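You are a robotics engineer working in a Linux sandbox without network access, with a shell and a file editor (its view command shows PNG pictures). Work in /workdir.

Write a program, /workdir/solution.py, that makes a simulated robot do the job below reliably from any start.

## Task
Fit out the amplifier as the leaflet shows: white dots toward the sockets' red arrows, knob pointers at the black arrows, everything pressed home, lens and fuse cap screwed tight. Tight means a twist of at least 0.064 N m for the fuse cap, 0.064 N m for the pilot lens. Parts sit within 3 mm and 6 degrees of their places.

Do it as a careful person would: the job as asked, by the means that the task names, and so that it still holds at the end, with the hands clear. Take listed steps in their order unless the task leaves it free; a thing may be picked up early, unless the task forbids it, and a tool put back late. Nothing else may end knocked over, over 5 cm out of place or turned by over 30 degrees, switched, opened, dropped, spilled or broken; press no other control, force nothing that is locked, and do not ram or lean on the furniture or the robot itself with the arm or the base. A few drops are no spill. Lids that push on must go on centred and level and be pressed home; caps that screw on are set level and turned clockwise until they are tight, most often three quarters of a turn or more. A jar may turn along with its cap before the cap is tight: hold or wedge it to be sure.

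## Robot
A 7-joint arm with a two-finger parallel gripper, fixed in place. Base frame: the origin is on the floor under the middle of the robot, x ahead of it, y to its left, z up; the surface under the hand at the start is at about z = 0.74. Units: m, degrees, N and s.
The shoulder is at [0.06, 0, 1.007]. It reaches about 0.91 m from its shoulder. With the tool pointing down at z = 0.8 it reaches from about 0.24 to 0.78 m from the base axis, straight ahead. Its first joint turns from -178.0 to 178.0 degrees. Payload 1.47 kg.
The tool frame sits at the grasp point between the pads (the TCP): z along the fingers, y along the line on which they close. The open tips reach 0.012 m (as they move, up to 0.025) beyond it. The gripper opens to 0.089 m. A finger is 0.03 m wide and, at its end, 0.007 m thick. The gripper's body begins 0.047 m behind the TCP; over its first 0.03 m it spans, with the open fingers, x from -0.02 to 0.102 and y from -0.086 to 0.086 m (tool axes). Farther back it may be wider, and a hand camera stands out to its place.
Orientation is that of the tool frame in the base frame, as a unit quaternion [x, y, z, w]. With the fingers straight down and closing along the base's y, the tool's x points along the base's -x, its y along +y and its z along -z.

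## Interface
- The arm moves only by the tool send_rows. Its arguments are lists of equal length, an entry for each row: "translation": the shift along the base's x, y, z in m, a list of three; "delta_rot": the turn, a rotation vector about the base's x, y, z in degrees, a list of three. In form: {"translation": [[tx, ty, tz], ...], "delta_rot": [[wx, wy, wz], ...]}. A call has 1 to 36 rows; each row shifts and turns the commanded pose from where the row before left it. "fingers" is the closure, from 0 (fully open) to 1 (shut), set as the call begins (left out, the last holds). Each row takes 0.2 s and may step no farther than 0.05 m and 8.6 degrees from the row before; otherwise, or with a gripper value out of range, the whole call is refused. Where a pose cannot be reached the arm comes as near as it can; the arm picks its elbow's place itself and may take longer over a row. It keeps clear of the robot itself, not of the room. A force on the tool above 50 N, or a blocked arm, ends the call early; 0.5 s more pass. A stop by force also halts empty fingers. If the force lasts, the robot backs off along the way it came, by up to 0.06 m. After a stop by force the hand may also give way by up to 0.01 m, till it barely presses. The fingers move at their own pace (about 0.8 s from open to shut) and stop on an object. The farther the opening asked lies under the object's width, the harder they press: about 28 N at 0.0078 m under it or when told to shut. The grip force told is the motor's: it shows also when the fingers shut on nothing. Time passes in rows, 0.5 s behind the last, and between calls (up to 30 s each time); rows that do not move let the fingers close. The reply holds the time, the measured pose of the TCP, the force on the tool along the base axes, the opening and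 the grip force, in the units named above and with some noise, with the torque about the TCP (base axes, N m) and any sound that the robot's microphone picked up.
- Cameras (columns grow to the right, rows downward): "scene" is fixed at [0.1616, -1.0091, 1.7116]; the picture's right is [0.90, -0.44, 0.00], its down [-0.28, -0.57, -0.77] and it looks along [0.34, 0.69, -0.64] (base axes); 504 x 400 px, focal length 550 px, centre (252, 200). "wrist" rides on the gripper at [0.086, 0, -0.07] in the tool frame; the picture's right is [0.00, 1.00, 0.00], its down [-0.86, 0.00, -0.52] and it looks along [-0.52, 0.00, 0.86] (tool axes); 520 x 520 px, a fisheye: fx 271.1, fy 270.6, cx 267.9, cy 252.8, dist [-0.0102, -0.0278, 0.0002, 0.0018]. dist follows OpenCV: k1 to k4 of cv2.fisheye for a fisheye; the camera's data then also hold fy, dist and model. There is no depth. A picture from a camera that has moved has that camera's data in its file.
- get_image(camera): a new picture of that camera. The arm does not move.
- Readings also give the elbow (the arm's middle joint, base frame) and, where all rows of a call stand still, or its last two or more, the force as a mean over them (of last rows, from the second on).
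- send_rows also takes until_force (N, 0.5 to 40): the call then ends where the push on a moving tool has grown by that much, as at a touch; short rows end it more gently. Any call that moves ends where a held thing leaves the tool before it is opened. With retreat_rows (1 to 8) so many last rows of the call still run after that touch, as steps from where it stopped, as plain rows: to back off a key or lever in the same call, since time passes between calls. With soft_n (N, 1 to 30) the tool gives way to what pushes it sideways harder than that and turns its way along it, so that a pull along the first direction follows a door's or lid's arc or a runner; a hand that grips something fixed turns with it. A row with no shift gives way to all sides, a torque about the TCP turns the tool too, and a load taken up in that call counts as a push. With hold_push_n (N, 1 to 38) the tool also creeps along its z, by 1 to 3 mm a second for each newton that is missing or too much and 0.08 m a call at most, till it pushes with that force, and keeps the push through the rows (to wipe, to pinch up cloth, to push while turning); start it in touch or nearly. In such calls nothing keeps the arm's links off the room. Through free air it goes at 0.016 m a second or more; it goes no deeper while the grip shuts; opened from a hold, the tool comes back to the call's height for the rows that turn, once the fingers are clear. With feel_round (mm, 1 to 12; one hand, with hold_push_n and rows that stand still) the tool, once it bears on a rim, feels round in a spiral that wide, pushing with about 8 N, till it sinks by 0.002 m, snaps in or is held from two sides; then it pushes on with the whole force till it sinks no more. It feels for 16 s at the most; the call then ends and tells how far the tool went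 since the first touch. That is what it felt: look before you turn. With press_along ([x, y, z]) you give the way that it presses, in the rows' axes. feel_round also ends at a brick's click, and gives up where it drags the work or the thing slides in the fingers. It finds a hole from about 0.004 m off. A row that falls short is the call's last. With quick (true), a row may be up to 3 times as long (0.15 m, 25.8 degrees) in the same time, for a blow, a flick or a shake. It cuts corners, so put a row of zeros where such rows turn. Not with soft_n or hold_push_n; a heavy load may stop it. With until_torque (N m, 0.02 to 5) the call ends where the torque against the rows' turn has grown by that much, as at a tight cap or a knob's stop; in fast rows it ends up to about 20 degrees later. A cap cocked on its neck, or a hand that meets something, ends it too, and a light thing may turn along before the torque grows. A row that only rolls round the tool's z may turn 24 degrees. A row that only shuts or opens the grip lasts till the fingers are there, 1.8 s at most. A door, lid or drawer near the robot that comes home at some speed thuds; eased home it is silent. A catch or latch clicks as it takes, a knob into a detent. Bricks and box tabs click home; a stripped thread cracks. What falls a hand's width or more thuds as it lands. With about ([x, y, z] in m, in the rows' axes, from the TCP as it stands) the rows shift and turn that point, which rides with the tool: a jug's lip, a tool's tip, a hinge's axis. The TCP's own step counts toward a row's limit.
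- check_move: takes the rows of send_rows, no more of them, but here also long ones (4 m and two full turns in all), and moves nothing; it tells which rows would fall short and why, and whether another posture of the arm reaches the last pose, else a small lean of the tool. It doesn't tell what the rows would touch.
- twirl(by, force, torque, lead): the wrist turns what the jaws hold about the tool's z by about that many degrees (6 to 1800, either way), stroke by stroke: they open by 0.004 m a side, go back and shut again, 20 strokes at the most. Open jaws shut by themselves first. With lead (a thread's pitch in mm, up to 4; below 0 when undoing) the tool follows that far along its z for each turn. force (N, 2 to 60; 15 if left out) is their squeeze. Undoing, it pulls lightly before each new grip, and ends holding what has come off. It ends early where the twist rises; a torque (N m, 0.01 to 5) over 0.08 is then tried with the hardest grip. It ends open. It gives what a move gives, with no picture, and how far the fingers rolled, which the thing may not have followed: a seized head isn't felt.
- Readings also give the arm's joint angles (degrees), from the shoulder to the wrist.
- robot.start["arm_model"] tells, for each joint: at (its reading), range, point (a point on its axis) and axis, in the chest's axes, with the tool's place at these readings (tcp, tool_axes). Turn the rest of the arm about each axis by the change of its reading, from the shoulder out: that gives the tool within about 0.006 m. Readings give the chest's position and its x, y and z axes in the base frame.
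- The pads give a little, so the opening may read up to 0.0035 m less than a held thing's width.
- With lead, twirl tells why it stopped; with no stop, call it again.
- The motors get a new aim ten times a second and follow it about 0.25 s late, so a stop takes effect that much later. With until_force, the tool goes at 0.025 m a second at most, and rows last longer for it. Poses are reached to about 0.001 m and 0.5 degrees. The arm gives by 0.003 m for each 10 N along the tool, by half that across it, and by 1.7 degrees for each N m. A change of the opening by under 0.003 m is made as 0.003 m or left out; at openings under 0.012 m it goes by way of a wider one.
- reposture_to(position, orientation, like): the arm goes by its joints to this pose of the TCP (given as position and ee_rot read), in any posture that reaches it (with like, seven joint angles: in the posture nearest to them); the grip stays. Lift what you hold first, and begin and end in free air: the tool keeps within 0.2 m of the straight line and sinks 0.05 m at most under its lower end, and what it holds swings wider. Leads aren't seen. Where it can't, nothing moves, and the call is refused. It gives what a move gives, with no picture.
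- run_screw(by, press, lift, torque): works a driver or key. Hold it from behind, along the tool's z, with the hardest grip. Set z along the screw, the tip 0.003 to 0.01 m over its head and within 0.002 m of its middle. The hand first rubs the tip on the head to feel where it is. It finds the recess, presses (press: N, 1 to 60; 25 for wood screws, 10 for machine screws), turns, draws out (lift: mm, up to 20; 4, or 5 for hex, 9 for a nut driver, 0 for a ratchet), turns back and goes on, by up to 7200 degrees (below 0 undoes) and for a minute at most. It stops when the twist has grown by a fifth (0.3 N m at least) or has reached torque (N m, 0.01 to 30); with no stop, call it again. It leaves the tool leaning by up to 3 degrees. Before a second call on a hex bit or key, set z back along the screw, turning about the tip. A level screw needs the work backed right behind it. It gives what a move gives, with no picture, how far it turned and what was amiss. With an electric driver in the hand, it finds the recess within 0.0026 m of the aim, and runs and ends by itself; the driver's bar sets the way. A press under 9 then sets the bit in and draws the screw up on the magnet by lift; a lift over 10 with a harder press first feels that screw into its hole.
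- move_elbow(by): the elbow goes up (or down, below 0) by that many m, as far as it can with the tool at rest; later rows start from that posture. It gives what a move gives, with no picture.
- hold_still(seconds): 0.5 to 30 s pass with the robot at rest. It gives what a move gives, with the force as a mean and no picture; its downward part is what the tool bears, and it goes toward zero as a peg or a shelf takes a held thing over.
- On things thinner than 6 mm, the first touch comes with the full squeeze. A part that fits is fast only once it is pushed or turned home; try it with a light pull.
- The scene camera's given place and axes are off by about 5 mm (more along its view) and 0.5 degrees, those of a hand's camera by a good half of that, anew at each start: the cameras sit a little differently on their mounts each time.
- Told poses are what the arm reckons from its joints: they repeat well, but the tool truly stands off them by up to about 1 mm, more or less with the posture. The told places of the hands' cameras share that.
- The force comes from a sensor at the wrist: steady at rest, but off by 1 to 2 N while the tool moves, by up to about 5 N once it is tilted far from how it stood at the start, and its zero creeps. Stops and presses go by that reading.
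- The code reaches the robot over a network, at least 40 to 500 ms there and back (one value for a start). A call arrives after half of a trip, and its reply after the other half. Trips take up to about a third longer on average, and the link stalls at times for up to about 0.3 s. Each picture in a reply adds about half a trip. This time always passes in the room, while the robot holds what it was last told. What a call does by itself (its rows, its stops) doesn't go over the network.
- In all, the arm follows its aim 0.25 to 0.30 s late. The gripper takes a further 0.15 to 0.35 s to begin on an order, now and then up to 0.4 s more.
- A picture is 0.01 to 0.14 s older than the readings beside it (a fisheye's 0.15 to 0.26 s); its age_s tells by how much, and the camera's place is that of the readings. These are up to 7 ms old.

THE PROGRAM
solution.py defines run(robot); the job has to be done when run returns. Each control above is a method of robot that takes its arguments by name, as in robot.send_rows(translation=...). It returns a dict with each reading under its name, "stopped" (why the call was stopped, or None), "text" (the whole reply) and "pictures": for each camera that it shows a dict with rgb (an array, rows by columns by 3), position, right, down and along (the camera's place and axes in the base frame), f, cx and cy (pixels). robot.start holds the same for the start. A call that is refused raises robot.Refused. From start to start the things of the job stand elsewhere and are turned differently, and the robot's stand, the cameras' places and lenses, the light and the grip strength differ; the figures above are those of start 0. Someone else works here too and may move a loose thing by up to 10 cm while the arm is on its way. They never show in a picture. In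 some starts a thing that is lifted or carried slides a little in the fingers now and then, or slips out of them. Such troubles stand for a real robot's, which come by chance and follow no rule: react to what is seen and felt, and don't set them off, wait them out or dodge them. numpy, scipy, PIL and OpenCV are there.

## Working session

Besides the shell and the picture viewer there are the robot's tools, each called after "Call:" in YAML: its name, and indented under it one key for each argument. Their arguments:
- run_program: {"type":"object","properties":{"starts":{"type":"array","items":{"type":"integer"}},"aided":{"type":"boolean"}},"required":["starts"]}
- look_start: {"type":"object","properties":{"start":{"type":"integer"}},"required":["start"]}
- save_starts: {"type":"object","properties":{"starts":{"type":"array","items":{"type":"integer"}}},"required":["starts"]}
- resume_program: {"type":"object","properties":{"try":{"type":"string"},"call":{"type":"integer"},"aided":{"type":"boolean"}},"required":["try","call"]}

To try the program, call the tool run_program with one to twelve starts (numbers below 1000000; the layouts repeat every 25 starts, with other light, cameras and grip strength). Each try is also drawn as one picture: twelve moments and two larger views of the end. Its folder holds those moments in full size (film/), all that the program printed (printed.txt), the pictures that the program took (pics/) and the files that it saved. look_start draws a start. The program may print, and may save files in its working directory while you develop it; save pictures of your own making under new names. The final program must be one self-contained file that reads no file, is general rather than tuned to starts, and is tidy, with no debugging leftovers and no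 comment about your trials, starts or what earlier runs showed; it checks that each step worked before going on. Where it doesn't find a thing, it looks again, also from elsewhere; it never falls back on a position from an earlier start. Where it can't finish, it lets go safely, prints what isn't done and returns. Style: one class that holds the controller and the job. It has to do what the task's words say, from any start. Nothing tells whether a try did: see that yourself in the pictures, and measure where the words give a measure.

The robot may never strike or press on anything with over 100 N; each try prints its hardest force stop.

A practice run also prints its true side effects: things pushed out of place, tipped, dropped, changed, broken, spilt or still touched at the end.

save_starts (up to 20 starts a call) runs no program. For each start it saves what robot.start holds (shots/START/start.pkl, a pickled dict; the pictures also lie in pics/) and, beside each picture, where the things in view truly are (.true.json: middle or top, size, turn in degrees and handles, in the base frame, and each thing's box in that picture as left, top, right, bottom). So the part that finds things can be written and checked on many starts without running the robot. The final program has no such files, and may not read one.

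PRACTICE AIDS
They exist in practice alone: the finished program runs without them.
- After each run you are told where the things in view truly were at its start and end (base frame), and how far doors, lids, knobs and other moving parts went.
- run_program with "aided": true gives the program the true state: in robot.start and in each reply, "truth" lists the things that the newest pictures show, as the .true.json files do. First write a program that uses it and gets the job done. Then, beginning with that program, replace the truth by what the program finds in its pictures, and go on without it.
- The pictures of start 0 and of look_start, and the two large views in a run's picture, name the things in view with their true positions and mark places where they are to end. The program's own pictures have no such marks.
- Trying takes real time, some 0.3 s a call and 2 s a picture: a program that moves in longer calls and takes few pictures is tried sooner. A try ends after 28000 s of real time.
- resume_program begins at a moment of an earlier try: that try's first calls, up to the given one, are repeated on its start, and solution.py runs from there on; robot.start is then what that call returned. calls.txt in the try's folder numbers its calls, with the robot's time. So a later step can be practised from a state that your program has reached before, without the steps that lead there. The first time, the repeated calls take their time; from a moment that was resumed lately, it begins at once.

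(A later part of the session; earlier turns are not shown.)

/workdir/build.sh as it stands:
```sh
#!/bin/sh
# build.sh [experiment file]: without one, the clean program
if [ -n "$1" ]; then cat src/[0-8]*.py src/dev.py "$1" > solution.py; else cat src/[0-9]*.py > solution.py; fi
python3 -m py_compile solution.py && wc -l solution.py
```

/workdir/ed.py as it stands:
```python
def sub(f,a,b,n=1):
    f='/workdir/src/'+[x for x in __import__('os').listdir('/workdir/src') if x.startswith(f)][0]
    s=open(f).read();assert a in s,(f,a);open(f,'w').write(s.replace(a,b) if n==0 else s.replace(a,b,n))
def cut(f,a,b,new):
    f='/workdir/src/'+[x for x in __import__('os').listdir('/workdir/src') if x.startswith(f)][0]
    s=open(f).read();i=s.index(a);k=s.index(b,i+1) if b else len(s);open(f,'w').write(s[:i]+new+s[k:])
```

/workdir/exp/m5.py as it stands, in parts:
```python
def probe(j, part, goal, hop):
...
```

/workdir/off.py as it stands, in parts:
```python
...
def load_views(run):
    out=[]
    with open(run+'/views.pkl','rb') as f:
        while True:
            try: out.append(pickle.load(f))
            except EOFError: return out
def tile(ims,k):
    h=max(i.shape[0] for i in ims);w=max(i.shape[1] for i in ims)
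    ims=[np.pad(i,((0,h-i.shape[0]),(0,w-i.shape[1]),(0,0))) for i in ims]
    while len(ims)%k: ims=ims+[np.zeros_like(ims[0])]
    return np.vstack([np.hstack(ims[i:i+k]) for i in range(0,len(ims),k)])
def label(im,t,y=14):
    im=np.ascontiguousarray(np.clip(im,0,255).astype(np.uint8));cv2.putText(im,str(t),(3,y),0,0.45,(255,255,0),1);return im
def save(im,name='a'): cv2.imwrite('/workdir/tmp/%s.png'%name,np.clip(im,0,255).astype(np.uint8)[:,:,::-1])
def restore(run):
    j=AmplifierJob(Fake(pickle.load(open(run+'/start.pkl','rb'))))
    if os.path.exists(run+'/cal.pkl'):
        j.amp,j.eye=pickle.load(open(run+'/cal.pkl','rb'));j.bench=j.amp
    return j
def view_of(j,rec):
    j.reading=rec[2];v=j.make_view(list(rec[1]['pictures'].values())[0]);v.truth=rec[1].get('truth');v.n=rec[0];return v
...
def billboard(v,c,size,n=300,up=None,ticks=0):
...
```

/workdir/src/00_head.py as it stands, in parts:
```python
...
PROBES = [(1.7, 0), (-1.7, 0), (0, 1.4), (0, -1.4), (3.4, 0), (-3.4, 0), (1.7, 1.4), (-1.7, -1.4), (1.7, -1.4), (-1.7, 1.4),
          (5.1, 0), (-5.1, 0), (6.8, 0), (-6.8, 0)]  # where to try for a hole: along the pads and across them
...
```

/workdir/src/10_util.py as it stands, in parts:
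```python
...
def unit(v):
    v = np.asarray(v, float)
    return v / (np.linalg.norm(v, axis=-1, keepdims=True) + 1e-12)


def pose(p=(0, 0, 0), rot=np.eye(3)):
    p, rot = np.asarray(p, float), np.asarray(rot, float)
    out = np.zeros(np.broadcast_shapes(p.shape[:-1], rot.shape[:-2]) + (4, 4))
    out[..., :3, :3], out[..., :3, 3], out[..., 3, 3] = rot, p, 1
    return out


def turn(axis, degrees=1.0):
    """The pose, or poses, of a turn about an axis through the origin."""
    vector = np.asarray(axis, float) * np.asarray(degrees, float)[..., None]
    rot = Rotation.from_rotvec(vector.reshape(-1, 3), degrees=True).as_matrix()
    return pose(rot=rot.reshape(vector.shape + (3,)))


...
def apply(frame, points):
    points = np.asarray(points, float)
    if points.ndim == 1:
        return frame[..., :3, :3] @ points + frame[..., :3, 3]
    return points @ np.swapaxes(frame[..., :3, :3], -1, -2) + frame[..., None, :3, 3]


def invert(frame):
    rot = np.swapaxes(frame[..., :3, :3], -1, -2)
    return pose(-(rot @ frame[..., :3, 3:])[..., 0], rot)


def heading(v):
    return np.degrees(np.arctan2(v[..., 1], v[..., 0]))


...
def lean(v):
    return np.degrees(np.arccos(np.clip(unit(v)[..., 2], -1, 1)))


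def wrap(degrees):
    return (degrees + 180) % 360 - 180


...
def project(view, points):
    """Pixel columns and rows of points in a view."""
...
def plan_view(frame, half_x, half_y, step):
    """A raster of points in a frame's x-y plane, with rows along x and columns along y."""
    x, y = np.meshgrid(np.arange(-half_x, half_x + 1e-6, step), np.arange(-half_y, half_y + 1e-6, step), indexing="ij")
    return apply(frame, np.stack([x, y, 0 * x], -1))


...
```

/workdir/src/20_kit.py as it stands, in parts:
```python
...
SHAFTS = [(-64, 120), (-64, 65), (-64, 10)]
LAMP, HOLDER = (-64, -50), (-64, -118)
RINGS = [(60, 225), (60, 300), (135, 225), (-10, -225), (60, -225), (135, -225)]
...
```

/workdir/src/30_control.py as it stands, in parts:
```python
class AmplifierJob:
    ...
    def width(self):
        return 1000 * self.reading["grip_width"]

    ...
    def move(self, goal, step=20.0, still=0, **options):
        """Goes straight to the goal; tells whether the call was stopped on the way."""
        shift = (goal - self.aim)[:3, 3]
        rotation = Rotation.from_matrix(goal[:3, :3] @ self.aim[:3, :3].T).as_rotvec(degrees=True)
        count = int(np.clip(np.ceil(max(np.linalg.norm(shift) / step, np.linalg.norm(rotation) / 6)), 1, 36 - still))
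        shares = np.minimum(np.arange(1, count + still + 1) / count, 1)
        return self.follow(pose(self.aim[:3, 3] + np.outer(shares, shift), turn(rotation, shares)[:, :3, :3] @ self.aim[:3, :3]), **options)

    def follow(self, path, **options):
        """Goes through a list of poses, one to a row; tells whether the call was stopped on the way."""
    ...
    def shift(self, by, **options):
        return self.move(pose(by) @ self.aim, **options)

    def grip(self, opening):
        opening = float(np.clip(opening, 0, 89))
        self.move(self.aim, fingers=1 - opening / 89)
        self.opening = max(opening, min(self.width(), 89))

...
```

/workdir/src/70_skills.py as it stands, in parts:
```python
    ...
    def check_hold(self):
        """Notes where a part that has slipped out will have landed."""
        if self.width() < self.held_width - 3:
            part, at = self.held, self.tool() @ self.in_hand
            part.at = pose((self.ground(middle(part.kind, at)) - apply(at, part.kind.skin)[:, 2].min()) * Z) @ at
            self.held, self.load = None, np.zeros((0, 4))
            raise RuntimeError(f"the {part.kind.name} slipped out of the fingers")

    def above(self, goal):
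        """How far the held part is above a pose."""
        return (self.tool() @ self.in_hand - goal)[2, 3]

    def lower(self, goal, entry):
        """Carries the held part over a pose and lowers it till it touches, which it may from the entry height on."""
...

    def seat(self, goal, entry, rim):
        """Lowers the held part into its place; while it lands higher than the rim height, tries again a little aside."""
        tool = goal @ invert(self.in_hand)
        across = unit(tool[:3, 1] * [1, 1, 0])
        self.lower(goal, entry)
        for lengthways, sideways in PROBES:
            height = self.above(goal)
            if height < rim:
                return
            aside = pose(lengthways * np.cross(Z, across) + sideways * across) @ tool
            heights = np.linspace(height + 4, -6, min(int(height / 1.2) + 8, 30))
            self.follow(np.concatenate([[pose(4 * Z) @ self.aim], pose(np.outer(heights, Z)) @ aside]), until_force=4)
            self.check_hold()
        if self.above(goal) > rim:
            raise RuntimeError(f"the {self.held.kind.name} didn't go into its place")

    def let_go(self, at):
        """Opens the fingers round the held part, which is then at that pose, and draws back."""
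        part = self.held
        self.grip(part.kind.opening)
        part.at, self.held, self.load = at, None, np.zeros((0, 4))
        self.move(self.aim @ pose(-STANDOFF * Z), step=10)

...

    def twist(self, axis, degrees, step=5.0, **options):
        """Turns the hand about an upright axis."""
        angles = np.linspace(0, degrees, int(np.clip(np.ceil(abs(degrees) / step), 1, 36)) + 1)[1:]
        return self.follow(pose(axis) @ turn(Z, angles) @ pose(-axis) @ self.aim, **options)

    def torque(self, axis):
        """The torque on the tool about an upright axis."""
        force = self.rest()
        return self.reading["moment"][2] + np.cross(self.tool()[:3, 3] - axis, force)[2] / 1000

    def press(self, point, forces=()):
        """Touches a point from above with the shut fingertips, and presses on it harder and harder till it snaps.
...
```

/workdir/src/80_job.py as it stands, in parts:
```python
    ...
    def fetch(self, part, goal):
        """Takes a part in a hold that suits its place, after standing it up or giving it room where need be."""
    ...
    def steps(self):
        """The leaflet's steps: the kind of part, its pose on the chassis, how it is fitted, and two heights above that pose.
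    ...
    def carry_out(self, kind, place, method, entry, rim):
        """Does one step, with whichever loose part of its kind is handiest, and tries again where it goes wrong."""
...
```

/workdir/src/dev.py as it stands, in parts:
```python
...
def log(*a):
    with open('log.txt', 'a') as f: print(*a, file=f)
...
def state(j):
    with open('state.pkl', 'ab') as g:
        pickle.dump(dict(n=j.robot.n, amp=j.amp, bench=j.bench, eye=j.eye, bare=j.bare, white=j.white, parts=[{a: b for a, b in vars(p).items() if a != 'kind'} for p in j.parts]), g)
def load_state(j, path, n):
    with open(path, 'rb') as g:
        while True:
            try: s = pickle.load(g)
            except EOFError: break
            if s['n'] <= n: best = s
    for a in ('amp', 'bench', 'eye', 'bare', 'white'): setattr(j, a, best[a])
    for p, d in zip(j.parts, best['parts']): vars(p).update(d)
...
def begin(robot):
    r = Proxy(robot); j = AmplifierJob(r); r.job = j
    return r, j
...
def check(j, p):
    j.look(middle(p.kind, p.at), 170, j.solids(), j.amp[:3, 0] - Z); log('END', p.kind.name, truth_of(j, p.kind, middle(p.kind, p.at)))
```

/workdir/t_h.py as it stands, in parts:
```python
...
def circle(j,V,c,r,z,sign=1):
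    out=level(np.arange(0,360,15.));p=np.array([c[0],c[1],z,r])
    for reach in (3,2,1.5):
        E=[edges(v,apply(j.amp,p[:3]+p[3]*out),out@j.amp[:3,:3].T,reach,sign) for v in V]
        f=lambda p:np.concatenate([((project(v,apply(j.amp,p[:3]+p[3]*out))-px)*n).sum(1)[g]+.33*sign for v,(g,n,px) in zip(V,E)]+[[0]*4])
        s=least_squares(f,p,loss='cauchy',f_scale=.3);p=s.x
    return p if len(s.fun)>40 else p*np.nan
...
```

```bash
cd /workdir; python3 -c "
import json
d=json.load(open('shots/0/pics/000_wrist.true.json'))
print(type(d), list(d.keys()) if isinstance(d,dict) else '')
for k,v in d.items():
    if isinstance(v,list):
        for t in v: print(str(t)[:420])
    else: print(k,str(v)[:600])
" | grep -iE "lens|cap|chassis|^[a-z]" | head -20; sed -n 88,122p runs/009_start1/log.txt | cut -c1-260
```

```text
time_s 0.0
{'name': 'plug-in capacitor', 'centre': [0.704, 0.145, 0.765], 'size': [0.033, 0.033, 0.08], 'yaw': 27.0, 'tilt': 90, 'foot_top_z': [0.745, 0.784], 'box': [326, 308, 343, 327]}
{'name': 'fuse cap', 'centre': [0.526, -0.304, 0.76], 'size': [0.021, 0.021, 0.024], 'yaw': 91.0, 'tilt': 0, 'foot_top_z': [0.748, 0.772], 'box': [71, 230, 86, 247]}
{'name': 'pilot lens', 'centre': [0.515, -0.381, 0.753], 'size': [0.021, 0.021, 0.019], 'yaw': -43.0, 'tilt': 27, 'foot_top_z': [0.738, 0.768], 'box': [49, 227, 59, 239]}
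{'name': 'amplifier chassis', 'centre': [0.565, -0.02, 0.809], 'size': [0.32, 0.19, 0.122], 'yaw': -90.0, 'tilt': 0, 'foot_top_z': [0.748, 0.87], 'box': [113, 200, 340, 341]}
stopped: the twist at the wrist rose to the torque asked for
   TRUE fuse cap [0.501, -0.338, 0.83] -12.0 0 [0.818, 0.842] 
go err [-0.3  0.5 -0.3] 0.16 t 202.5 p [0.5001, -0.338, 0.9585] F [-0.1, 0.2, -0.2] M [-0.01, -0.04, 0.01] w 0.0316 0.1 
----- lens
unreachable [0.517, -0.556, 0.93] 0.014111662967386272
grip 0.0400 t 204.7 p [0.5001, -0.3385, 0.9592] F [-0.1, 0.1, 0.0] M [-0.01, -0.04, 0.0] w 0.04 0.1 ['mean force: [-0.05, 0.03, -0.11]']
go err [ 0.9 -0.9 -0.2] 0.16 t 209.9 p [0.5179, -0.5569, 0.7748] F [0.2, -0.1, -0.3] M [0.02, 0.0, 0.0] w 0.04 0.1 
   TRUE pilot lens [0.518, -0.556, 0.757] -38.0 0 [0.748, 0.767] 
grip 0.0120 t 214.9 p [0.5175, -0.5566, 0.7742] F [-0.1, 0.1, 0.0] M [-0.01, -0.02, 0.0] w 0.0208 22.5 ['mean force: [-0.08, 0.05, 0.0]']
go err [  -0.7    0.6 -112.1] 0.16 t 216.9 p [0.5163, -0.5554, 0.8479] F [0.2, 0.0, -0.3] M [0.0, 0.0, 0.0] w 0.0208 23.3 ['out of reach, approached as far as the arm can: row 5 (row 5: the arm is stretched; short by 0.019 m and 0.0 degrees)']
   TRUE pilot lens [0.517, -0.555, 0.831] -37.0 0 [0.822, 0.841] 
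jump err [0.  0.4 0.2] 0.34 q [-31.   9.  -0. 105.   0.  66. -31.] got [-30.5, 9.1, -0.9, 105.3, 0.2, 65.7, -31.2] t 221.8 p [0.502, -0.2696, 0.9702] F [0.2, 0.2, 0.1] M [-0.02, 0.02, -0.01] w 0.0208 22.4 
go err [ 0.4 -0.1  0.3] 0.34 t 224.0 p [0.5024, -0.2701, 0.8523] F [-0.1, 0.3, 0.1] M [-0.02, -0.02, 0.0] w 0.0208 22.5 
   TRUE pilot lens [0.503, -0.27, 0.835] -38.0 0 [0.826, 0.845] 
go err [ 0.5 -0.3 28.1] 0.38 t 229.2 p [0.5025, -0.2703, 0.8401] F [0.1, 0.3, 0.4] M [-0.01, 0.01, 0.0] w 0.0208 23.0 ["stopped in row 9: the force on the tool changed by as much as was asked; the commanded pose now lies on the row's line, as far alo"]
   TRUE pilot lens [0.503, -0.27, 0.824] -38.0 0 [0.814, 0.833] 
twirl t 264.5 p [0.5066, -0.2733, 0.8448] F [0.2, 0.0, -0.6] M [0.02, 0.02, 0.0] w 0.0 23.0 ['mean force: [0.21, 0.08, -0.33]', 'fingers rolled: 400.0', 'strokes: 3', 'stopped: the grip shut on nothing']
clock: 264.5
position: [0.5066, -0.2733, 0.8448]
ee_rot: [0.938, -0.346, -0.004, 0.0]
force: [0.2, 0.0, -0.6]
mean force: [0.21, 0.08, -0.33]
moment: [0.02, 0.02, 0.0]
grip_width: 0.0
finger_force: 23.0
joint angles: [-20.9, 19.3, -11.2, 113.6, 4.8, 48.0, 5.7]
elbow: [0.1919, -0.0619, 1.2661]
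chest position: [0.0002, -0.0001, 1.0071]
chest axes: [[1.0, 0.0, 0.0], [0.0, 1.0, 0.0], [0.0, 0.0, 1.0]]
fingers rolled: 400.0
strokes: 3
stopped: the grip shut on nothing
   TRUE pilot lens [0.536, -0.299, 0.813] 176.0 166 [0.801, 0.826] 
twirl t 269.3 p [0.5066, -0.2733, 0.8448] F [-0.1, 0.1, -0.4] M [0.0, -0.03, 0.0] w 0.0 22.7 ['mean force: [0.24, 0.1, -0.35]', 'fingers rolled: 0.0', 'strokes: 0', 'stopped: the jaws are shut, and hold nothing']
clock: 269.3
```

```bash
cd /workdir; cat > t_lamp.py <<'E'
from off import *
run='runs/019_start7';j=restore(run);L=load_views(run);ims=[]
for i,rec in enumerate(L):
    v=view_of(j,rec)
    if v.dist is None: continue
    c=apply(j.amp,(*LAMP,812));d=np.linalg.norm(v.pose[:3,3]-c);px=project(v,c)
    print(i,round(d),round(lean(v.pose[:3,3]-c)),px)
    if d<260 and (np.abs(px-260)<230).all(): ims.append(label(billboard(v,c,50,300,up=Z),'%d %d'%(i,lean(v.pose[:3,3]-c))))
save(tile(ims,5))
E
python3 t_lamp.py
```

```text
0 267 20 [171.6 194.7]
1 201 28 [242.1  14.9]
2 181 8 [215.2 137.3]
3 236 26 [234.8 220.9]
4 272 34 [396.3 166.4]
5 256 16 [252.3 108.5]
6 423 54 [517.4 170.9]
7 475 59 [487.1 347.5]
8 342 44 [403.4 340.6]
9 396 52 [322.3 418. ]
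10 337 43 [230.3 381.3]
11 214 14 [330.8 158.1]
12 203 61 [511.6 242.7]
13 220 62 [456.  313.8]
14 259 67 [348.6 409. ]
15 191 47 [341.7 110.2]
16 213 14 [247.2 119.3]
17 289 71 [293.1 507.7]
18 357 78 [285.6 405.9]
19 351 76 [435.5 422.1]
20 175 37 [267.6 172.6]
21 214 15 [246.5 118.1]
22 264 68 [368.1 478.9]
23 330 76 [443.2 321.6]
24 340 75 [343.2 448.3]
25 196 45 [332.7 106.8]
26 214 15 [246.  118.8]
27 230 69 [177.7 -85.6]
28 278 77 [449.9  30. ]
29 259 68 [ 38.7 386.3]
30 400 78 [564.4 360. ]
31 433 81 [563.9 175.3]
32 419 80 [570.6 318.2]
33 219 50 [269.5 417.4]
34 243 59 [102.5  59.7]
```

View /workdir/tmp/a.png

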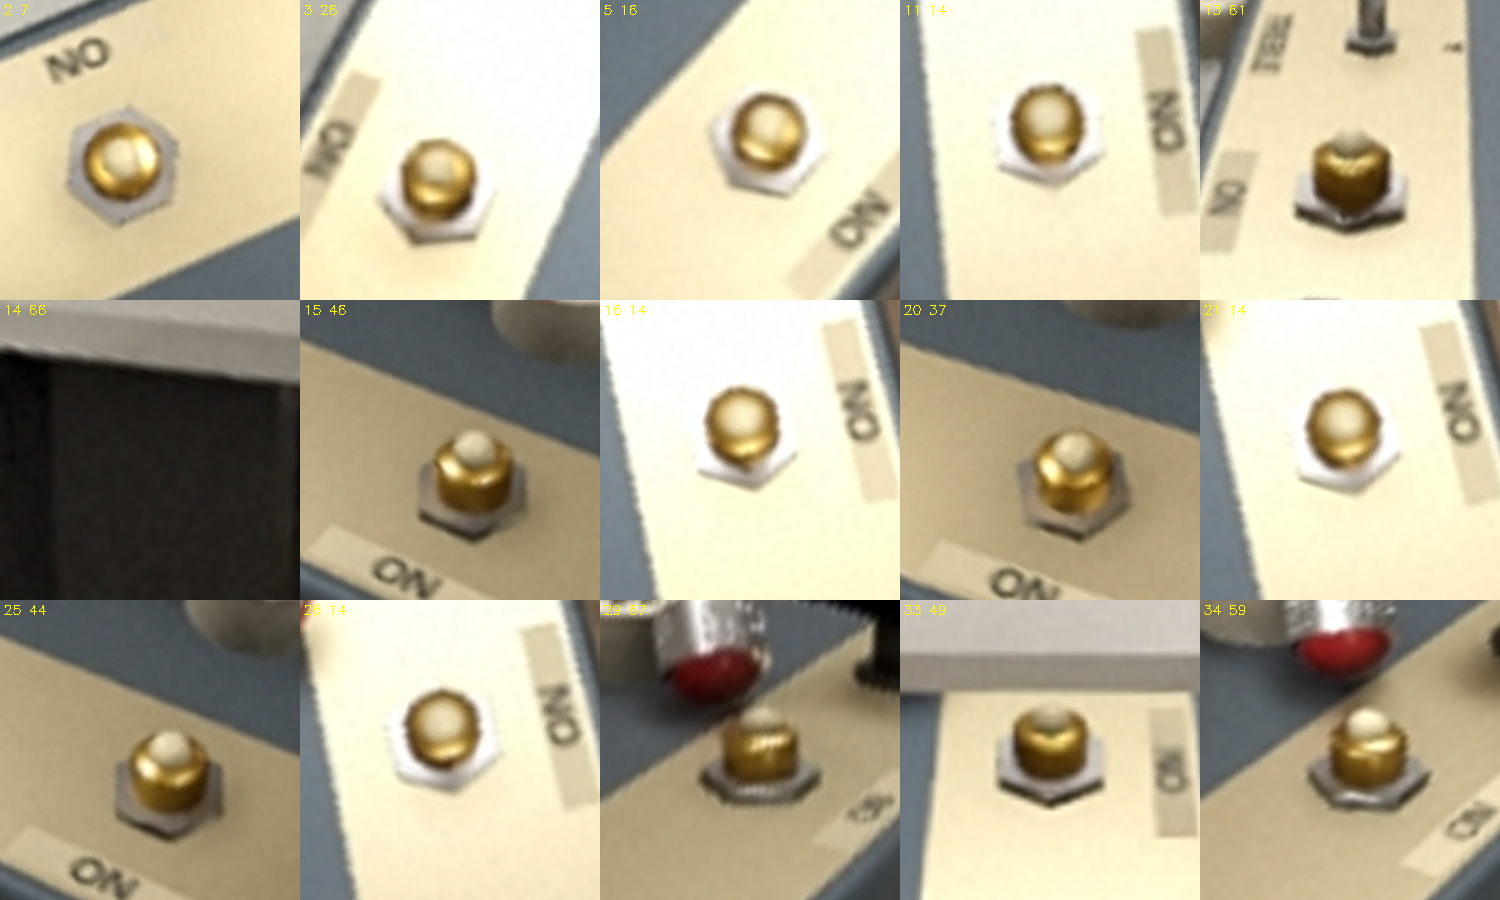

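```bash
cd /workdir; cat > t_lamp.py <<'E'
from off import *
ims=[]
def top(j,v,x,y,z,size=30,n=240):
    P=plan_view(j.amp@pose((x,y,z))@turn(Z,180),size/2,size/2,size/(n-1));px=project(v,P).astype(np.float32)
    im=label(cv2.remap(v.rgb,px[...,0],px[...,1],cv2.INTER_CUBIC),'')
    s=(n-1)/size
    cv2.circle(im,((n-1)*8,(n-1)*8),int(6.5*s*16),(0,255,0),1,cv2.LINE_AA,4);cv2.circle(im,(n//2,n//2),1,(255,0,0),-1)
    return im
for run in sys.argv[1].split(','):
  run='runs/'+run;j=restore(run);L=load_views(run)
  for x,y,z in eval(sys.argv[2]):
    c=apply(j.amp,(x,y,z));V=[view_of(j,r) for r in L[:26]];V=[v for v in V if v.dist is not None and (np.abs(project(v,c)-260)<230).all() and lean(v.pose[:3,3]-c)<50]
    V.sort(key=lambda v:np.linalg.norm(v.pose[:3,3]-c))
    for v in V[:6]: ims.append(label(top(j,v,x,y,z),'%d,%d %d %d'%(x,y,lean(v.pose[:3,3]-c),heading(K-c) if 0 else heading(j.amp[:3,:3].T@(v.pose[:3,3]-c)))))
    while len(ims)%6: ims.append(0*ims[0])
save(tile(ims,6))
E
python3 t_lamp.py 019_start7,012_start0 "[(-64,-54,815),(-64,-118,824)]"
```

```text
(no output)
```

View /workdir/tmp/a.png

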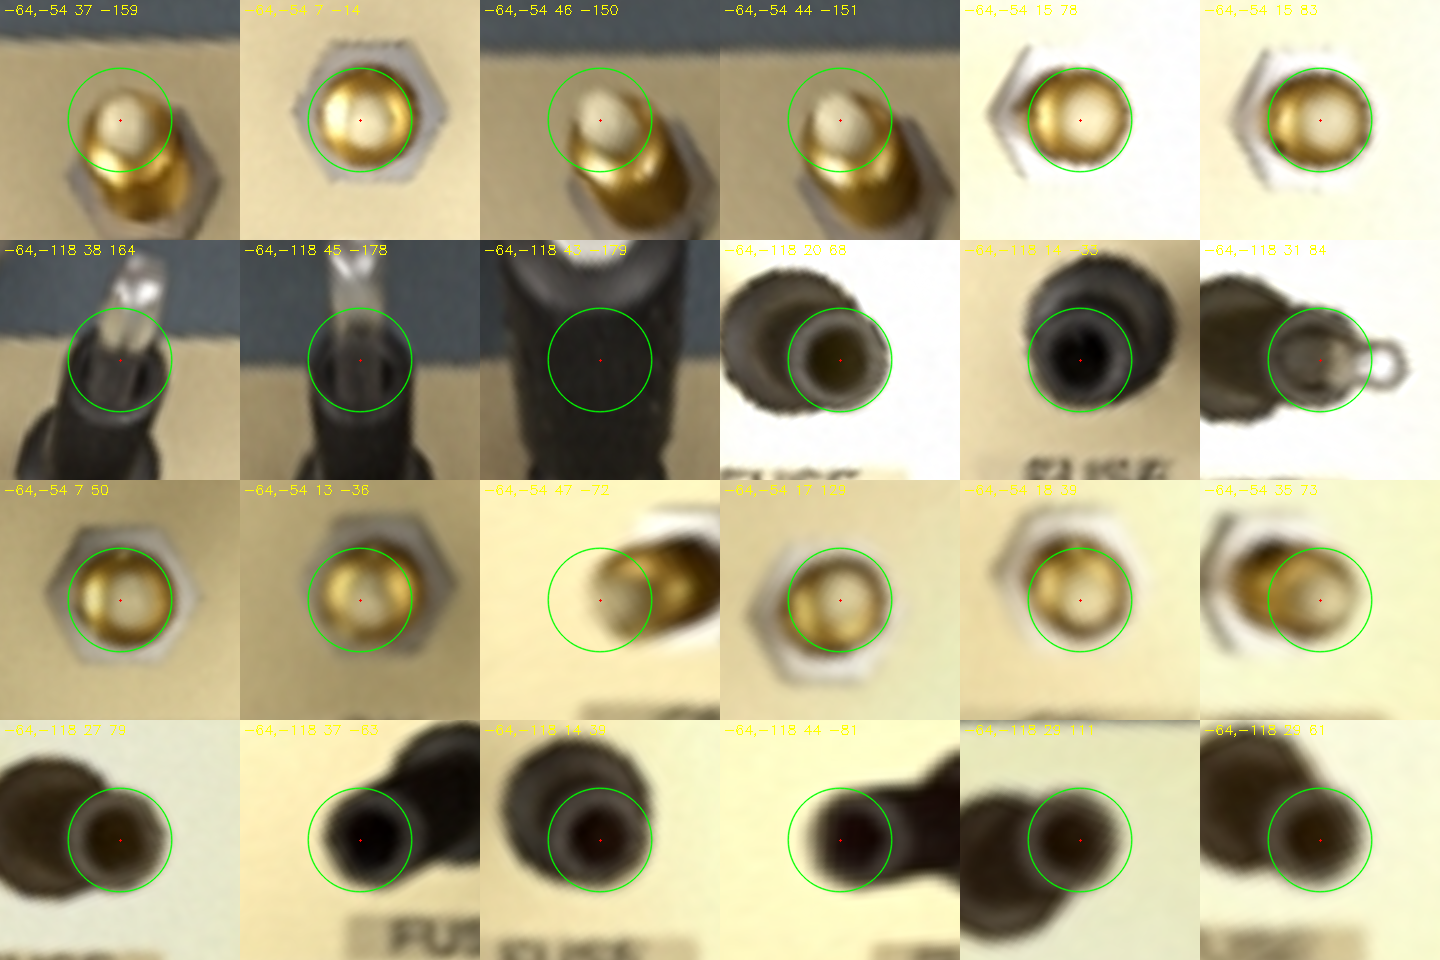

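```bash
cd /workdir; sed -i 's/V\[:6\]/V[:4]/; s/len(ims)%6/len(ims)%4/; s/tile(ims,6)/tile(ims,8)/; s/size=30,n=240/size=30,n=180/' t_lamp.py; python3 t_lamp.py 012_start7 "[(-64,-55,813),(-64,120,821),(-64,65,821),(-64,10,821),(-8,-11,817.5),(-8,-135,817.5),(-75,-210,760),(13,-305,774),(137,-305,774),(-64,-55,806.5)]"
```

```text
(no output)
```

View /workdir/tmp/a.png

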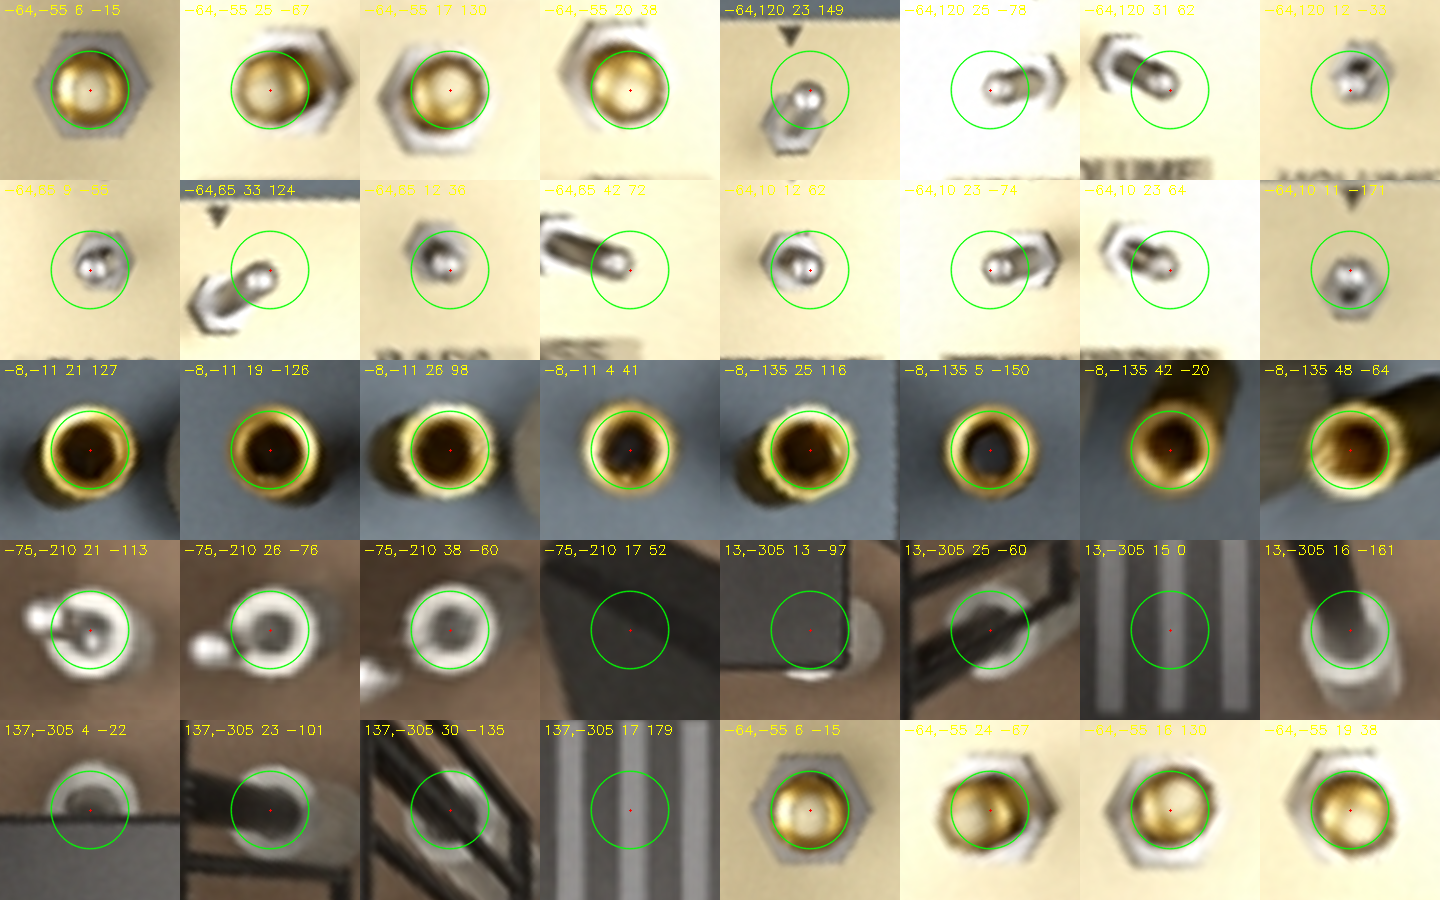

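```bash
cd /workdir; sed -i 's/LAMP, HOLDER = (-64, -50)/LAMP, HOLDER = (-64, -55)/' src/20_kit.py; awk '/> screw_on fuse cap/,/> fit_knob/' runs/019_start7/log.txt | sed -e "s/'press_along': \[0, 0, -1\]//" -e 's/send_ //' | cut -c1-150 | sed -n 14,125p
```

```text
   #201 t346 K[-108.3 -295.   777.4] F[ 0.   0.  -0.1] w20.7/23 {'fingers': 0.867} 
   #202 t348 K[-108.1 -294.9  817.3] F[-0.1 -0.1  0. ] w20.7/23 {'until_force': 15} 
   #203 t350 swing K[ -64. -117.  897.] q[-23   1  12 128   0  52  34] dq12 
   #204 t352 K[ -64.  -117.   873.5] F[ 0.  -0.1  0.1] w20.7/23 {'until_force': 5} 
   #205 t356 K[ -64.5 -117.7  851.1] F[ 0.2 -0.7  0.1] w20.7/23 {'until_force': 4} ["stopped in row 20: the force on the tool changed by as much as wa
< lower  above 3.7 
DRIVE 3.700630454325619 120.0
   #206 t358 K[ -64.4 -117.6  851. ] F[-3.  -2.   4.5] w20.7/23 {'hold_push_n': 4, } 
   #208 t360 K[ -64.4 -117.6  851. ] F[ 0.3 -0.8  0.4] w20.7/23  
   #210 t363 K[ -64.4 -117.6  851. ] F[-2.3  0.   4.8] w20.7/23  
TURN 15 above 3.60 torque -0.008 F 4.7 pull 0.5
   #211 t364 K[ -64.3 -117.6  851. ] F[-2.   0.3  4.7] w20.7/23 {'hold_push_n': 4, } 
   #213 t367 K[ -64.3 -117.6  851. ] F[ 0.2 -0.2  0.5] w20.7/23  
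   #215 t369 K[ -64.3 -117.6  851. ] F[-0.8  0.   2.8] w20.7/23  
TURN 30 above 3.60 torque 0.011 F 4.5 pull 0.4
   #216 t370 K[ -64.2 -117.6  851. ] F[-0.7  0.2  3. ] w20.7/23 {'hold_push_n': 4, } 
   #218 t373 K[ -64.2 -117.6  851. ] F[ 0.4 -0.2  0.6] w20.7/23  
   #220 t375 K[ -64.2 -117.6  851. ] F[-0.7  0.   2.6] w20.7/22  
TURN 45 above 3.60 torque 0.020 F 2.8 pull 0.4
   #221 t377 K[ -64.1 -117.6  851. ] F[-0.9 -0.4  2.7] w20.7/23 {'hold_push_n': 4, } 
   #223 t379 K[ -64.1 -117.6  851. ] F[ 0.2 -0.5  0.6] w20.7/23  
   #225 t381 K[ -64.1 -117.6  851.1] F[-0.9 -0.1  2.7] w20.7/23  
TURN 60 above 3.60 torque 0.010 F 2.9 pull 0.5
   #226 t383 K[ -64.1 -117.6  851. ] F[-0.6  0.2  2.7] w20.7/23 {'hold_push_n': 4, } 
   #228 t385 K[ -64.1 -117.6  851. ] F[0.9 0.  0.3] w20.4/23  
   #230 t388 K[ -64.1 -117.6  851. ] F[-0.2  0.   2.6] w20.4/22  ['heard: crash']
TURN 75 above 3.60 torque -0.010 F 2.8 pull 0.2
   #231 t389 K[ -64.2 -117.6  850.9] F[-0.8 -0.8  3.1] w20.4/22 {'hold_push_n': 4, } 
   #233 t392 K[ -64.2 -117.6  850.9] F[ 0.7 -1.   0.4] w20.4/23  
   #235 t394 K[ -64.2 -117.6  850.8] F[-0.5 -0.7  2.5] w20.4/23  
TURN 90 above 3.50 torque 0.011 F 2.9 pull 0.2
   #236 t396 K[ -64.1 -117.7  850.8] F[-1.4  0.2  4.5] w20.4/23 {'hold_push_n': 4, } 
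   #238 t398 K[ -64.1 -117.7  850.8] F[ 0.7 -0.4  0.3] w20.4/22  
   #240 t400 K[ -64.1 -117.7  850.7] F[-0.4 -0.5  2.5] w20.4/23  
TURN 105 above 3.40 torque 0.010 F 4.6 pull 0.1
   #241 t402 K[ -64.1 -117.8  850.7] F[ 0.2 -1.4  3.7] w20.4/23 {'hold_push_n': 4, } 
   #243 t404 K[ -64.1 -117.8  850.6] F[ 2.4 -1.8 -0.2] w20.4/23  
   #245 t406 K[ -64.  -118.   850.4] F[-0.3 -0.8  2.6] w20.4/23  
TURN 120 above 3.20 torque 0.020 F 3.8 pull -0.1
   #246 t408 K[ -64.3 -117.8  848.7] F[ 0.  -0.4  0. ] w28.7/0 {'fingers': 0.676} 
   #247 t411 K[ -64.2 -118.   848.7] F[ 0.  -0.3 -0.1] w28.7/0  
   #248 t414 K[ -64.2 -118.   848.8] F[ 0.1 -0.3  0.1] w20.7/28 {'fingers': 0.867} 
> drive fuse cap [ -64. -118.  818.] hop(3.1/2.7 final) call 248
DRIVE 1.4006289166393344
   #250 t420 K[ -63.9 -117.9  848.3] F[-2.9 -0.1  5.9] w20.7/28 {'hold_push_n': 5, , 'until_torque': 0.1} 
STROKE 0 turned -120 twist 0.010 zero 0.000 above 0.90 [-2.8, -0.1, 5.9]
   #252 t423 K[ -64.  -117.8  848.2] F[ 0.2 -0.2  0. ] w28.7/0 {'fingers': 0.676} 
   #253 t427 K[ -64.  -117.   845.8] F[ 0.1 -0.4 -0.2] w28.7/0  
   #254 t428 K[ -64.4 -117.5  845.8] F[-1.5 -1.7  0.2] w20.7/24 {'fingers': 0.867} 
   #256 t435 K[ -63.6 -117.9  845.1] F[-1.4 -1.1  5.1] w20.7/23 {'hold_push_n': 5, , 'until_torque': 0.1} 
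STROKE 1 turned -120 twist 0.008 zero 0.002 above -2.30 [-1.5, -1.2, 5.0]
   #258 t437 K[ -63.6 -118.   845.1] F[ 0.  -0.2  0. ] w29.2/0 {'fingers': 0.676} 
   #259 t441 K[ -64.3 -117.1  842.1] F[0.2 0.  0. ] w29.2/0  
   #260 t443 K[ -64.6 -117.4  842.1] F[ 0.  -0.4 -0.2] w20.4/28 {'fingers': 0.867} 
   #262 t450 K[ -63.1 -117.5  841.5] F[ 1.8 -0.7  3.7] w20.7/27 {'hold_push_n': 5, , 'until_torque': 0.1} 
STROKE 2 turned -120 twist 0.008 zero -0.010 above -5.90 [2.0, -0.8, 3.4]
   #264 t452 K[ -65.2 -117.5  838.4] F[ 0.3 -0.2  0.1] w28.7/0 {'fingers': 0.676} 
   #265 t456 K[ -62.8 -119.   837.8] F[ 0.2 -0.2  0.1] w28.7/0  
   #266 t458 K[ -63.1 -118.8  837.8] F[ 0.  -0.1  0.1] w20.7/28 {'fingers': 0.867} 
   #268 t464 K[ -65.1 -118.4  837.3] F[-2.7 -1.1  4.4] w20.7/28 {'hold_push_n': 5, , 'until_torque': 0.1} 
STROKE 3 turned -120 twist 0.010 zero -0.010 above -10.10 [-3.2, -1.0, 4.4]
   #270 t467 K[ -65.1 -118.5  837.3] F[ 0.  -0.2 -0.1] w28.7/0 {'fingers': 0.676} 
   #271 t471 K[ -62.2 -118.3  835.4] F[-0.5 -1.1  2. ] w28.4/0  
   #272 t472 K[ -63.2 -118.7  834.1] F[-0.4 -2.8  0.2] w20.7/23 {'fingers': 0.867} 
   #274 t479 K[ -64.8 -118.2  833.8] F[-3.5 -2.3  4.8] w20.7/24 {'hold_push_n': 5, , 'until_torque': 0.1} 
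STROKE 4 turned -120 twist 0.064 zero 0.018 above -13.60 [-3.4, -2.2, 4.8]
   #276 t482 K[ -64.8 -118.2  833.8] F[ 0.1 -0.3  0.2] w28.7/0 {'fingers': 0.676} 
   #277 t485 K[ -63.4 -118.4  831.6] F[ 0.1 -0.2  0.2] w28.7/0  
   #278 t487 K[ -63.6 -118.6  831.6] F[-0.2 -0.3  0.1] w20.4/28 {'fingers': 0.867} 
   #280 t490 K[ -63.3 -118.9  831.6] F[ 0.4 -1.1  0.4] w20.7/28 {'hold_push_n': 5, , 'until_torque': 0.1} ['stopped in row 3: the torque grew by the a
STROKE 5 turned -9 twist -0.050 zero 0.030 above -15.90 [0.4, -1.3, 0.2]
   #282 t492 K[ -63.3 -118.6  831.4] F[ 0.1 -0.3  0.1] w28.4/0 {'fingers': 0.676} 
   #283 t493 K[ -63.3 -118.7  831.5] F[ 0.3 -0.1  0.2] w28.4/0  
   #284 t494 K[ -63.4 -118.7  831.5] F[ 0.  -0.1  0.2] w20.4/23 {'fingers': 0.867} 
   #286 t496 K[ -62.9 -118.6  831.6] F[ 1.3 -1.2  0.1] w20.4/23 {'hold_push_n': 5, , 'until_torque': 0.1} ['stopped in row 2: the torque grew by the a
STROKE 6 turned -2 twist 0.029 zero -0.040 above -15.80 [1.5, -1.8, 0.1]
   #288 t499 K[ -63.3 -118.4  831.4] F[ 0.1 -0.3  0.1] w28.7/0 {'fingers': 0.676} 
   #289 t500 K[ -63.2 -118.5  831.5] F[ 0.  -0.2  0.1] w28.7/0  
   #290 t501 K[ -63.1 -118.4  831.5] F[0.2 0.  0. ] w20.4/22 {'fingers': 0.867} 
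   #292 t503 K[ -62.6 -119.   831.6] F[ 1.  -0.8  0.2] w20.4/22 {'hold_push_n': 5, , 'until_torque': 0.1} ['stopped in row 3: the torque grew by the a
STROKE 7 turned -2 twist -0.011 zero -0.020 above -15.80 [1.6, -1.8, 0.2]
   #294 t505 K[ -62.8 -118.5  831.6] F[ 0.3 -0.2  0. ] w28.7/0 {'fingers': 0.676} 
   #295 t506 K[ -62.8 -118.6  831.4] F[ 0.2 -0.3  0.2] w28.7/0  
   #296 t507 K[ -62.9 -118.7  831.4] F[ 0.  -0.5  0.3] w20.4/22 {'fingers': 0.867} 
   #298 t509 K[ -62.9 -118.7  831.4] F[-0.2 -0.2  0.1] w20.4/23 {'hold_push_n': 5, , 'until_torque': 0.1} ['stopped in row 3: the torque grew by the a
STROKE 8 turned -2 twist 0.010 zero -0.001 above -16.10 [0.1, -0.3, 0.1]
   #300 t512 K[ -62.9 -118.7  831.3] F[-0.1 -0.1  0. ] w28.7/0 {'fingers': 0.676} 
   #301 t512 K[ -62.9 -118.8  831.4] F[ 0.1 -0.1  0. ] w28.7/0  
   #302 t514 K[ -62.8 -118.7  831.4] F[ 0.2  0.1 -0.1] w20.4/23 {'fingers': 0.867} 
   #304 t516 K[ -62.5 -119.1  831.4] F[ 1.7 -1.2  0. ] w20.4/22 {'hold_push_n': 5, , 'until_torque': 0.1} ['stopped in row 2: the torque grew by the a
STROKE 9 turned -2 twist 0.039 zero -0.030 above -16.00 [1.9, -1.9, 0.0]
   #306 t518 K[ -62.8 -118.8  831.1] F[ 0.1 -0.1  0. ] w28.7/0 {'fingers': 0.676} 
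   #307 t519 K[ -62.7 -118.9  831.3] F[ 0.1 -0.2  0.1] w28.7/0  
   #308 t520 K[ -62.6 -118.9  831.3] F[ 0.4 -0.1  0.1] w20.4/22 {'fingers': 0.867} 
   #310 t522 K[ -62.6 -119.   831.3] F[ 0.9 -0.3  0. ] w20.4/22 {'hold_push_n': 5, , 'until_torque': 0.1} ['stopped in row 2: the torque grew by the a
STROKE 10 turned -2 twist -0.030 zero 0.000 above -16.10 [0.7, -0.4, 0.0]
   #312 t525 K[ -62.6 -119.   831.3] F[0.1 0.  0.1] w28.7/0 {'fingers': 0.676} 
   #313 t526 K[ -62.6 -119.   831.4] F[ 0.3 -0.2  0.2] w28.7/0  
   #314 t527 K[ -62.5 -119.   831.4] F[ 0.4 -0.1  0.3] w20.4/22 {'fingers': 0.867} 
   #316 t529 K[ -62.5 -119.6  831.3] F[ 1.5 -1.1  0.1] w20.4/22 {'hold_push_n': 5, , 'until_torque': 0.1} ['stopped in row 2: the torque grew by the a
STROKE 11 turned -2 twist 0.030 zero -0.039 above -16.09 [1.9, -1.9, 0.0]
   #318 t531 K[ -62.9 -119.1  831.1] F[ 0.2 -0.2 -0.1] w28.7/0 {'fingers': 0.676} 
   #319 t532 K[ -62.8 -119.2  831.1] F[ 0.1 -0.1  0.1] w28.7/0  
   #320 t533 K[ -62.9 -119.2  831.1] F[-0.1 -0.5  0.3] w20.4/22 {'fingers': 0.867} 
   #322 t536 K[ -62.6 -119.7  831.1] F[ 0.9 -0.8  0. ] w20.4/22 {'hold_push_n': 5, , 'until_torque': 0.1} ['stopped in row 3: the torque grew by the a
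STROKE 12 turned -2 twist -0.018 zero -0.021 above -16.29 [1.9, -1.5, 0.0]
   #324 t538 K[ -62.9 -119.4  830.9] F[ 0.2 -0.1  0.2] w28.7/0 {'fingers': 0.676} 
   #325 t539 K[ -62.7 -119.5  831. ] F[ 0.5 -0.1  0.3] w28.7/0  
   #326 t540 K[ -62.7 -119.5  831.1] F[0.5 0.  0.3] w20.4/22 {'fingers': 0.867} 
   #328 t542 K[ -62.7 -119.5  831.1] F[0.4 0.  0.5] w20.4/22 {'hold_push_n': 5, , 'until_torque': 0.1} ['stopped in row 2: the torque grew by the amou
STROKE 13 turned -1 twist -0.001 zero -0.009 above -16.29 [0.3, -0.2, 0.4]
   #330 t545 K[ -62.7 -119.5  831.1] F[ 0.3 -0.1  0.3] w28.7/0 {'fingers': 0.676} 
```

```bash
cd /workdir; python3 - <<'E'
from ed import *
cut('70','    def seat(self','    def let_go','''    def probe(self, goal, lengthways, sideways):
        """Lifts the held part a little and lowers it again, so far aside of a pose; tells how high it lands."""
        tool = goal @ invert(self.in_hand)
        across, height = unit(tool[:3, 1] * [1, 1, 0]), self.above(goal)
        aside = pose(lengthways * np.cross(Z, across) + sideways * across) @ tool
        heights = np.linspace(height + 4, -6, min(int(height / 1.2) + 8, 30))
        self.follow(np.concatenate([[pose(4 * Z) @ self.aim], pose(np.outer(heights, Z)) @ aside]), until_force=4)
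        self.check_hold()
        return self.above(goal)

    def seat(self, goal, entry, rim):
        """Lowers the held part into its place; while it lands higher than the rim height, tries again a little aside."""
        self.lower(goal, entry)
        if self.above(goal) > rim and all(self.probe(goal, *aside) > rim for aside in PROBES):
            raise RuntimeError(f"the {self.held.kind.name} didn't go into its place")

''')
sub('70','''    def twist(self, axis, degrees, step=5.0, **options):
        """Turns the hand about an upright axis."""
        angles = np.linspace(0, degrees, int(np.clip(np.ceil(abs(degrees) / step), 1, 36)) + 1)[1:]
        return self.follow(pose(axis) @ turn(Z, angles) @ pose(-axis) @ self.aim, **options)
''','''    def twist(self, axis, degrees, step=5.0, rise=0.0, **options):
        """Turns the hand about an upright axis."""
        shares = np.linspace(0, 1, int(np.clip(np.ceil(abs(degrees) / step), 1, 36)) + 1)[1:]
        return self.follow(pose(axis + np.outer(rise * shares, Z)) @ turn(Z, degrees * shares) @ pose(-axis) @ self.aim, **options)
''')
E
cat > exp/m6.py <<'E'

def test(j, part, goal, entry, rim):
    hop = j.fetch(part, goal); axis, width = goal[:3, 3], part.kind.widths[hop.hold]
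    j.lower(hop.end, entry)
    for a in [(1,0),(1.7,0),(2.5,0),(3.4,0),(-1,0),(-1.7,0),(-2.5,0),(0,1),(0,1.7),(0,2.5),(0,-1),(0,-1.7),(0,-2.5),(0,0)]:
        log('PROBE', a, '%.1f' % j.probe(hop.end, *a), j.reading['force'])
    start = j.aim; total = 0
    for d in (0, 5, 5, 10, 10, 15, 15, 30, 30):
        j.shift(-1.2 * Z)
        if d: j.twist(axis, -d, step=3)
        total += d; here = j.aim; f = j.reading['force']
        held = j.shift(5 * Z, step=0.6, until_force=4)
        log('PULL', total, held, '%.1f' % j.above(goal), f, j.reading['force'])
        j.move(pose(1.2 * Z) @ here, step=1)
        if total >= hop.stroke - 10: break
    for stroke in range(12):
        j.grip(part.kind.opening)
        j.twist(axis, total, step=8)
        zero = j.torque(axis)
        j.grip(width - 9); first = j.aim
        stopped = j.twist(axis, -hop.stroke, rise=-hop.stroke / 200, until_torque=0.1)
        total = -wrap(heading((j.tool() @ invert(first))[:, 0]))
        log('STROKE', stroke, 'turned %.0f torque %.3f zero %.3f above %.1f' % (total, j.torque(axis) - zero, zero, j.above(goal)), j.reading['force'], j.width())
        if stopped: break
    for i in range(12):
        j.twist(axis, -2); t = j.torque(axis) - zero
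        log('STEP', i, '%.3f' % t, j.reading['force'])
        if t > 0.12: break
    j.let_go(goal)
    log('TOP', j.press(apply(goal, part.kind.height * Z)))

def run(robot):
    r, j = begin(robot)
    try:
        load_state(j, '/workdir/runs/019_start7/state.pkl', 73)
        S = j.steps()
        for s in S[10:12]:
            j.carry_out(s[0], s[1], lambda *a: test(j, *a), *s[3:]); check(j, [p for p in j.parts if p.kind is s[0] and p.fitted][-1])
    except Exception:
        log(traceback.format_exc()[-700:])
    state(j); log('CPU', time.process_time())
E
sh build.sh exp/m6.py
```

```text
1821 solution.py
```

Call:
resume_program:
  try: "019_start7"
  call: 73
  aided: true

```text
start 7: the program ran to its end; ended at 606 s after 278 calls; force stops 0; side effects: amp power2 broken; picture: runs/020_start7/film.png
truly, at the start (base frame, m): cartridge fuse middle [0.49, -0.18, 0.764], turned -90.0 degrees; plug-in capacitor middle [0.736, 0.191, 0.765], turned 19.0 degrees; rectifier valve middle [0.72, -0.165, 0.766], turned 76.0 degrees; preamp valve middle [0.625, 0.255, 0.784], turned -70.0 degrees; preamp valve middle [0.394, 0.368, 0.755], turned -177.0 degrees; power valve middle [0.737, 0.001, 0.763], turned -101.0 degrees; power valve middle [0.457, -0.323, 0.762], turned -147.0 degrees; valve shield middle [0.495, 0.353, 0.767], turned 148.0 degrees; valve shield middle [0.718, 0.315, 0.768], turned -117.0 degrees; valve guard middle [0.64, -0.275, 0.798], turned 0.0 degrees; fuse cap middle [0.457, -0.265, 0.76], turned -66.0 degrees; pilot lens middle [0.522, -0.296, 0.757], turned 169.0 degrees; pointer knob middle [0.55, 0.24, 0.756], turned -65.0 degrees; pointer knob middle [0.441, 0.183, 0.749], turned 36.0 degrees;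 pointer knob middle [0.442, 0.296, 0.749], turned -60.0 degrees; amplifier chassis middle [0.565, 0.03, 0.809], turned -90.0 degrees
truly, at the end (base frame, m): plug-in capacitor middle [0.737, 0.191, 0.765], turned 19.0 degrees; rectifier valve middle [0.721, -0.164, 0.766], turned 75.0 degrees; preamp valve middle [0.626, 0.255, 0.784], turned -70.0 degrees; preamp valve middle [0.394, 0.368, 0.755], turned -177.0 degrees; power valve middle [0.737, 0.002, 0.763], turned -102.0 degrees; valve shield middle [0.496, 0.353, 0.767], turned 148.0 degrees; valve shield middle [0.719, 0.316, 0.768], turned -117.0 degrees; valve guard middle [0.641, -0.275, 0.798], turned 0.0 degrees; fuse cap middle [0.501, -0.087, 0.83], turned -6.0 degrees; pilot lens middle [0.502, -0.024, 0.817], turned 166.0 degrees; pointer knob middle [0.551, 0.241, 0.756], turned -65.0 degrees; pointer knob middle [0.442, 0.296, 0.749], turned -60.0 degrees; amplifier chassis middle [0.566, 0.031, 0.809], turned -90.0 degrees; brown kit board middle [0.606, 0.03, 0.757], turned -90.0 degrees; amplifier leaflet middle [0.88, -0.22, 0.873], turned -90.0 degrees
```

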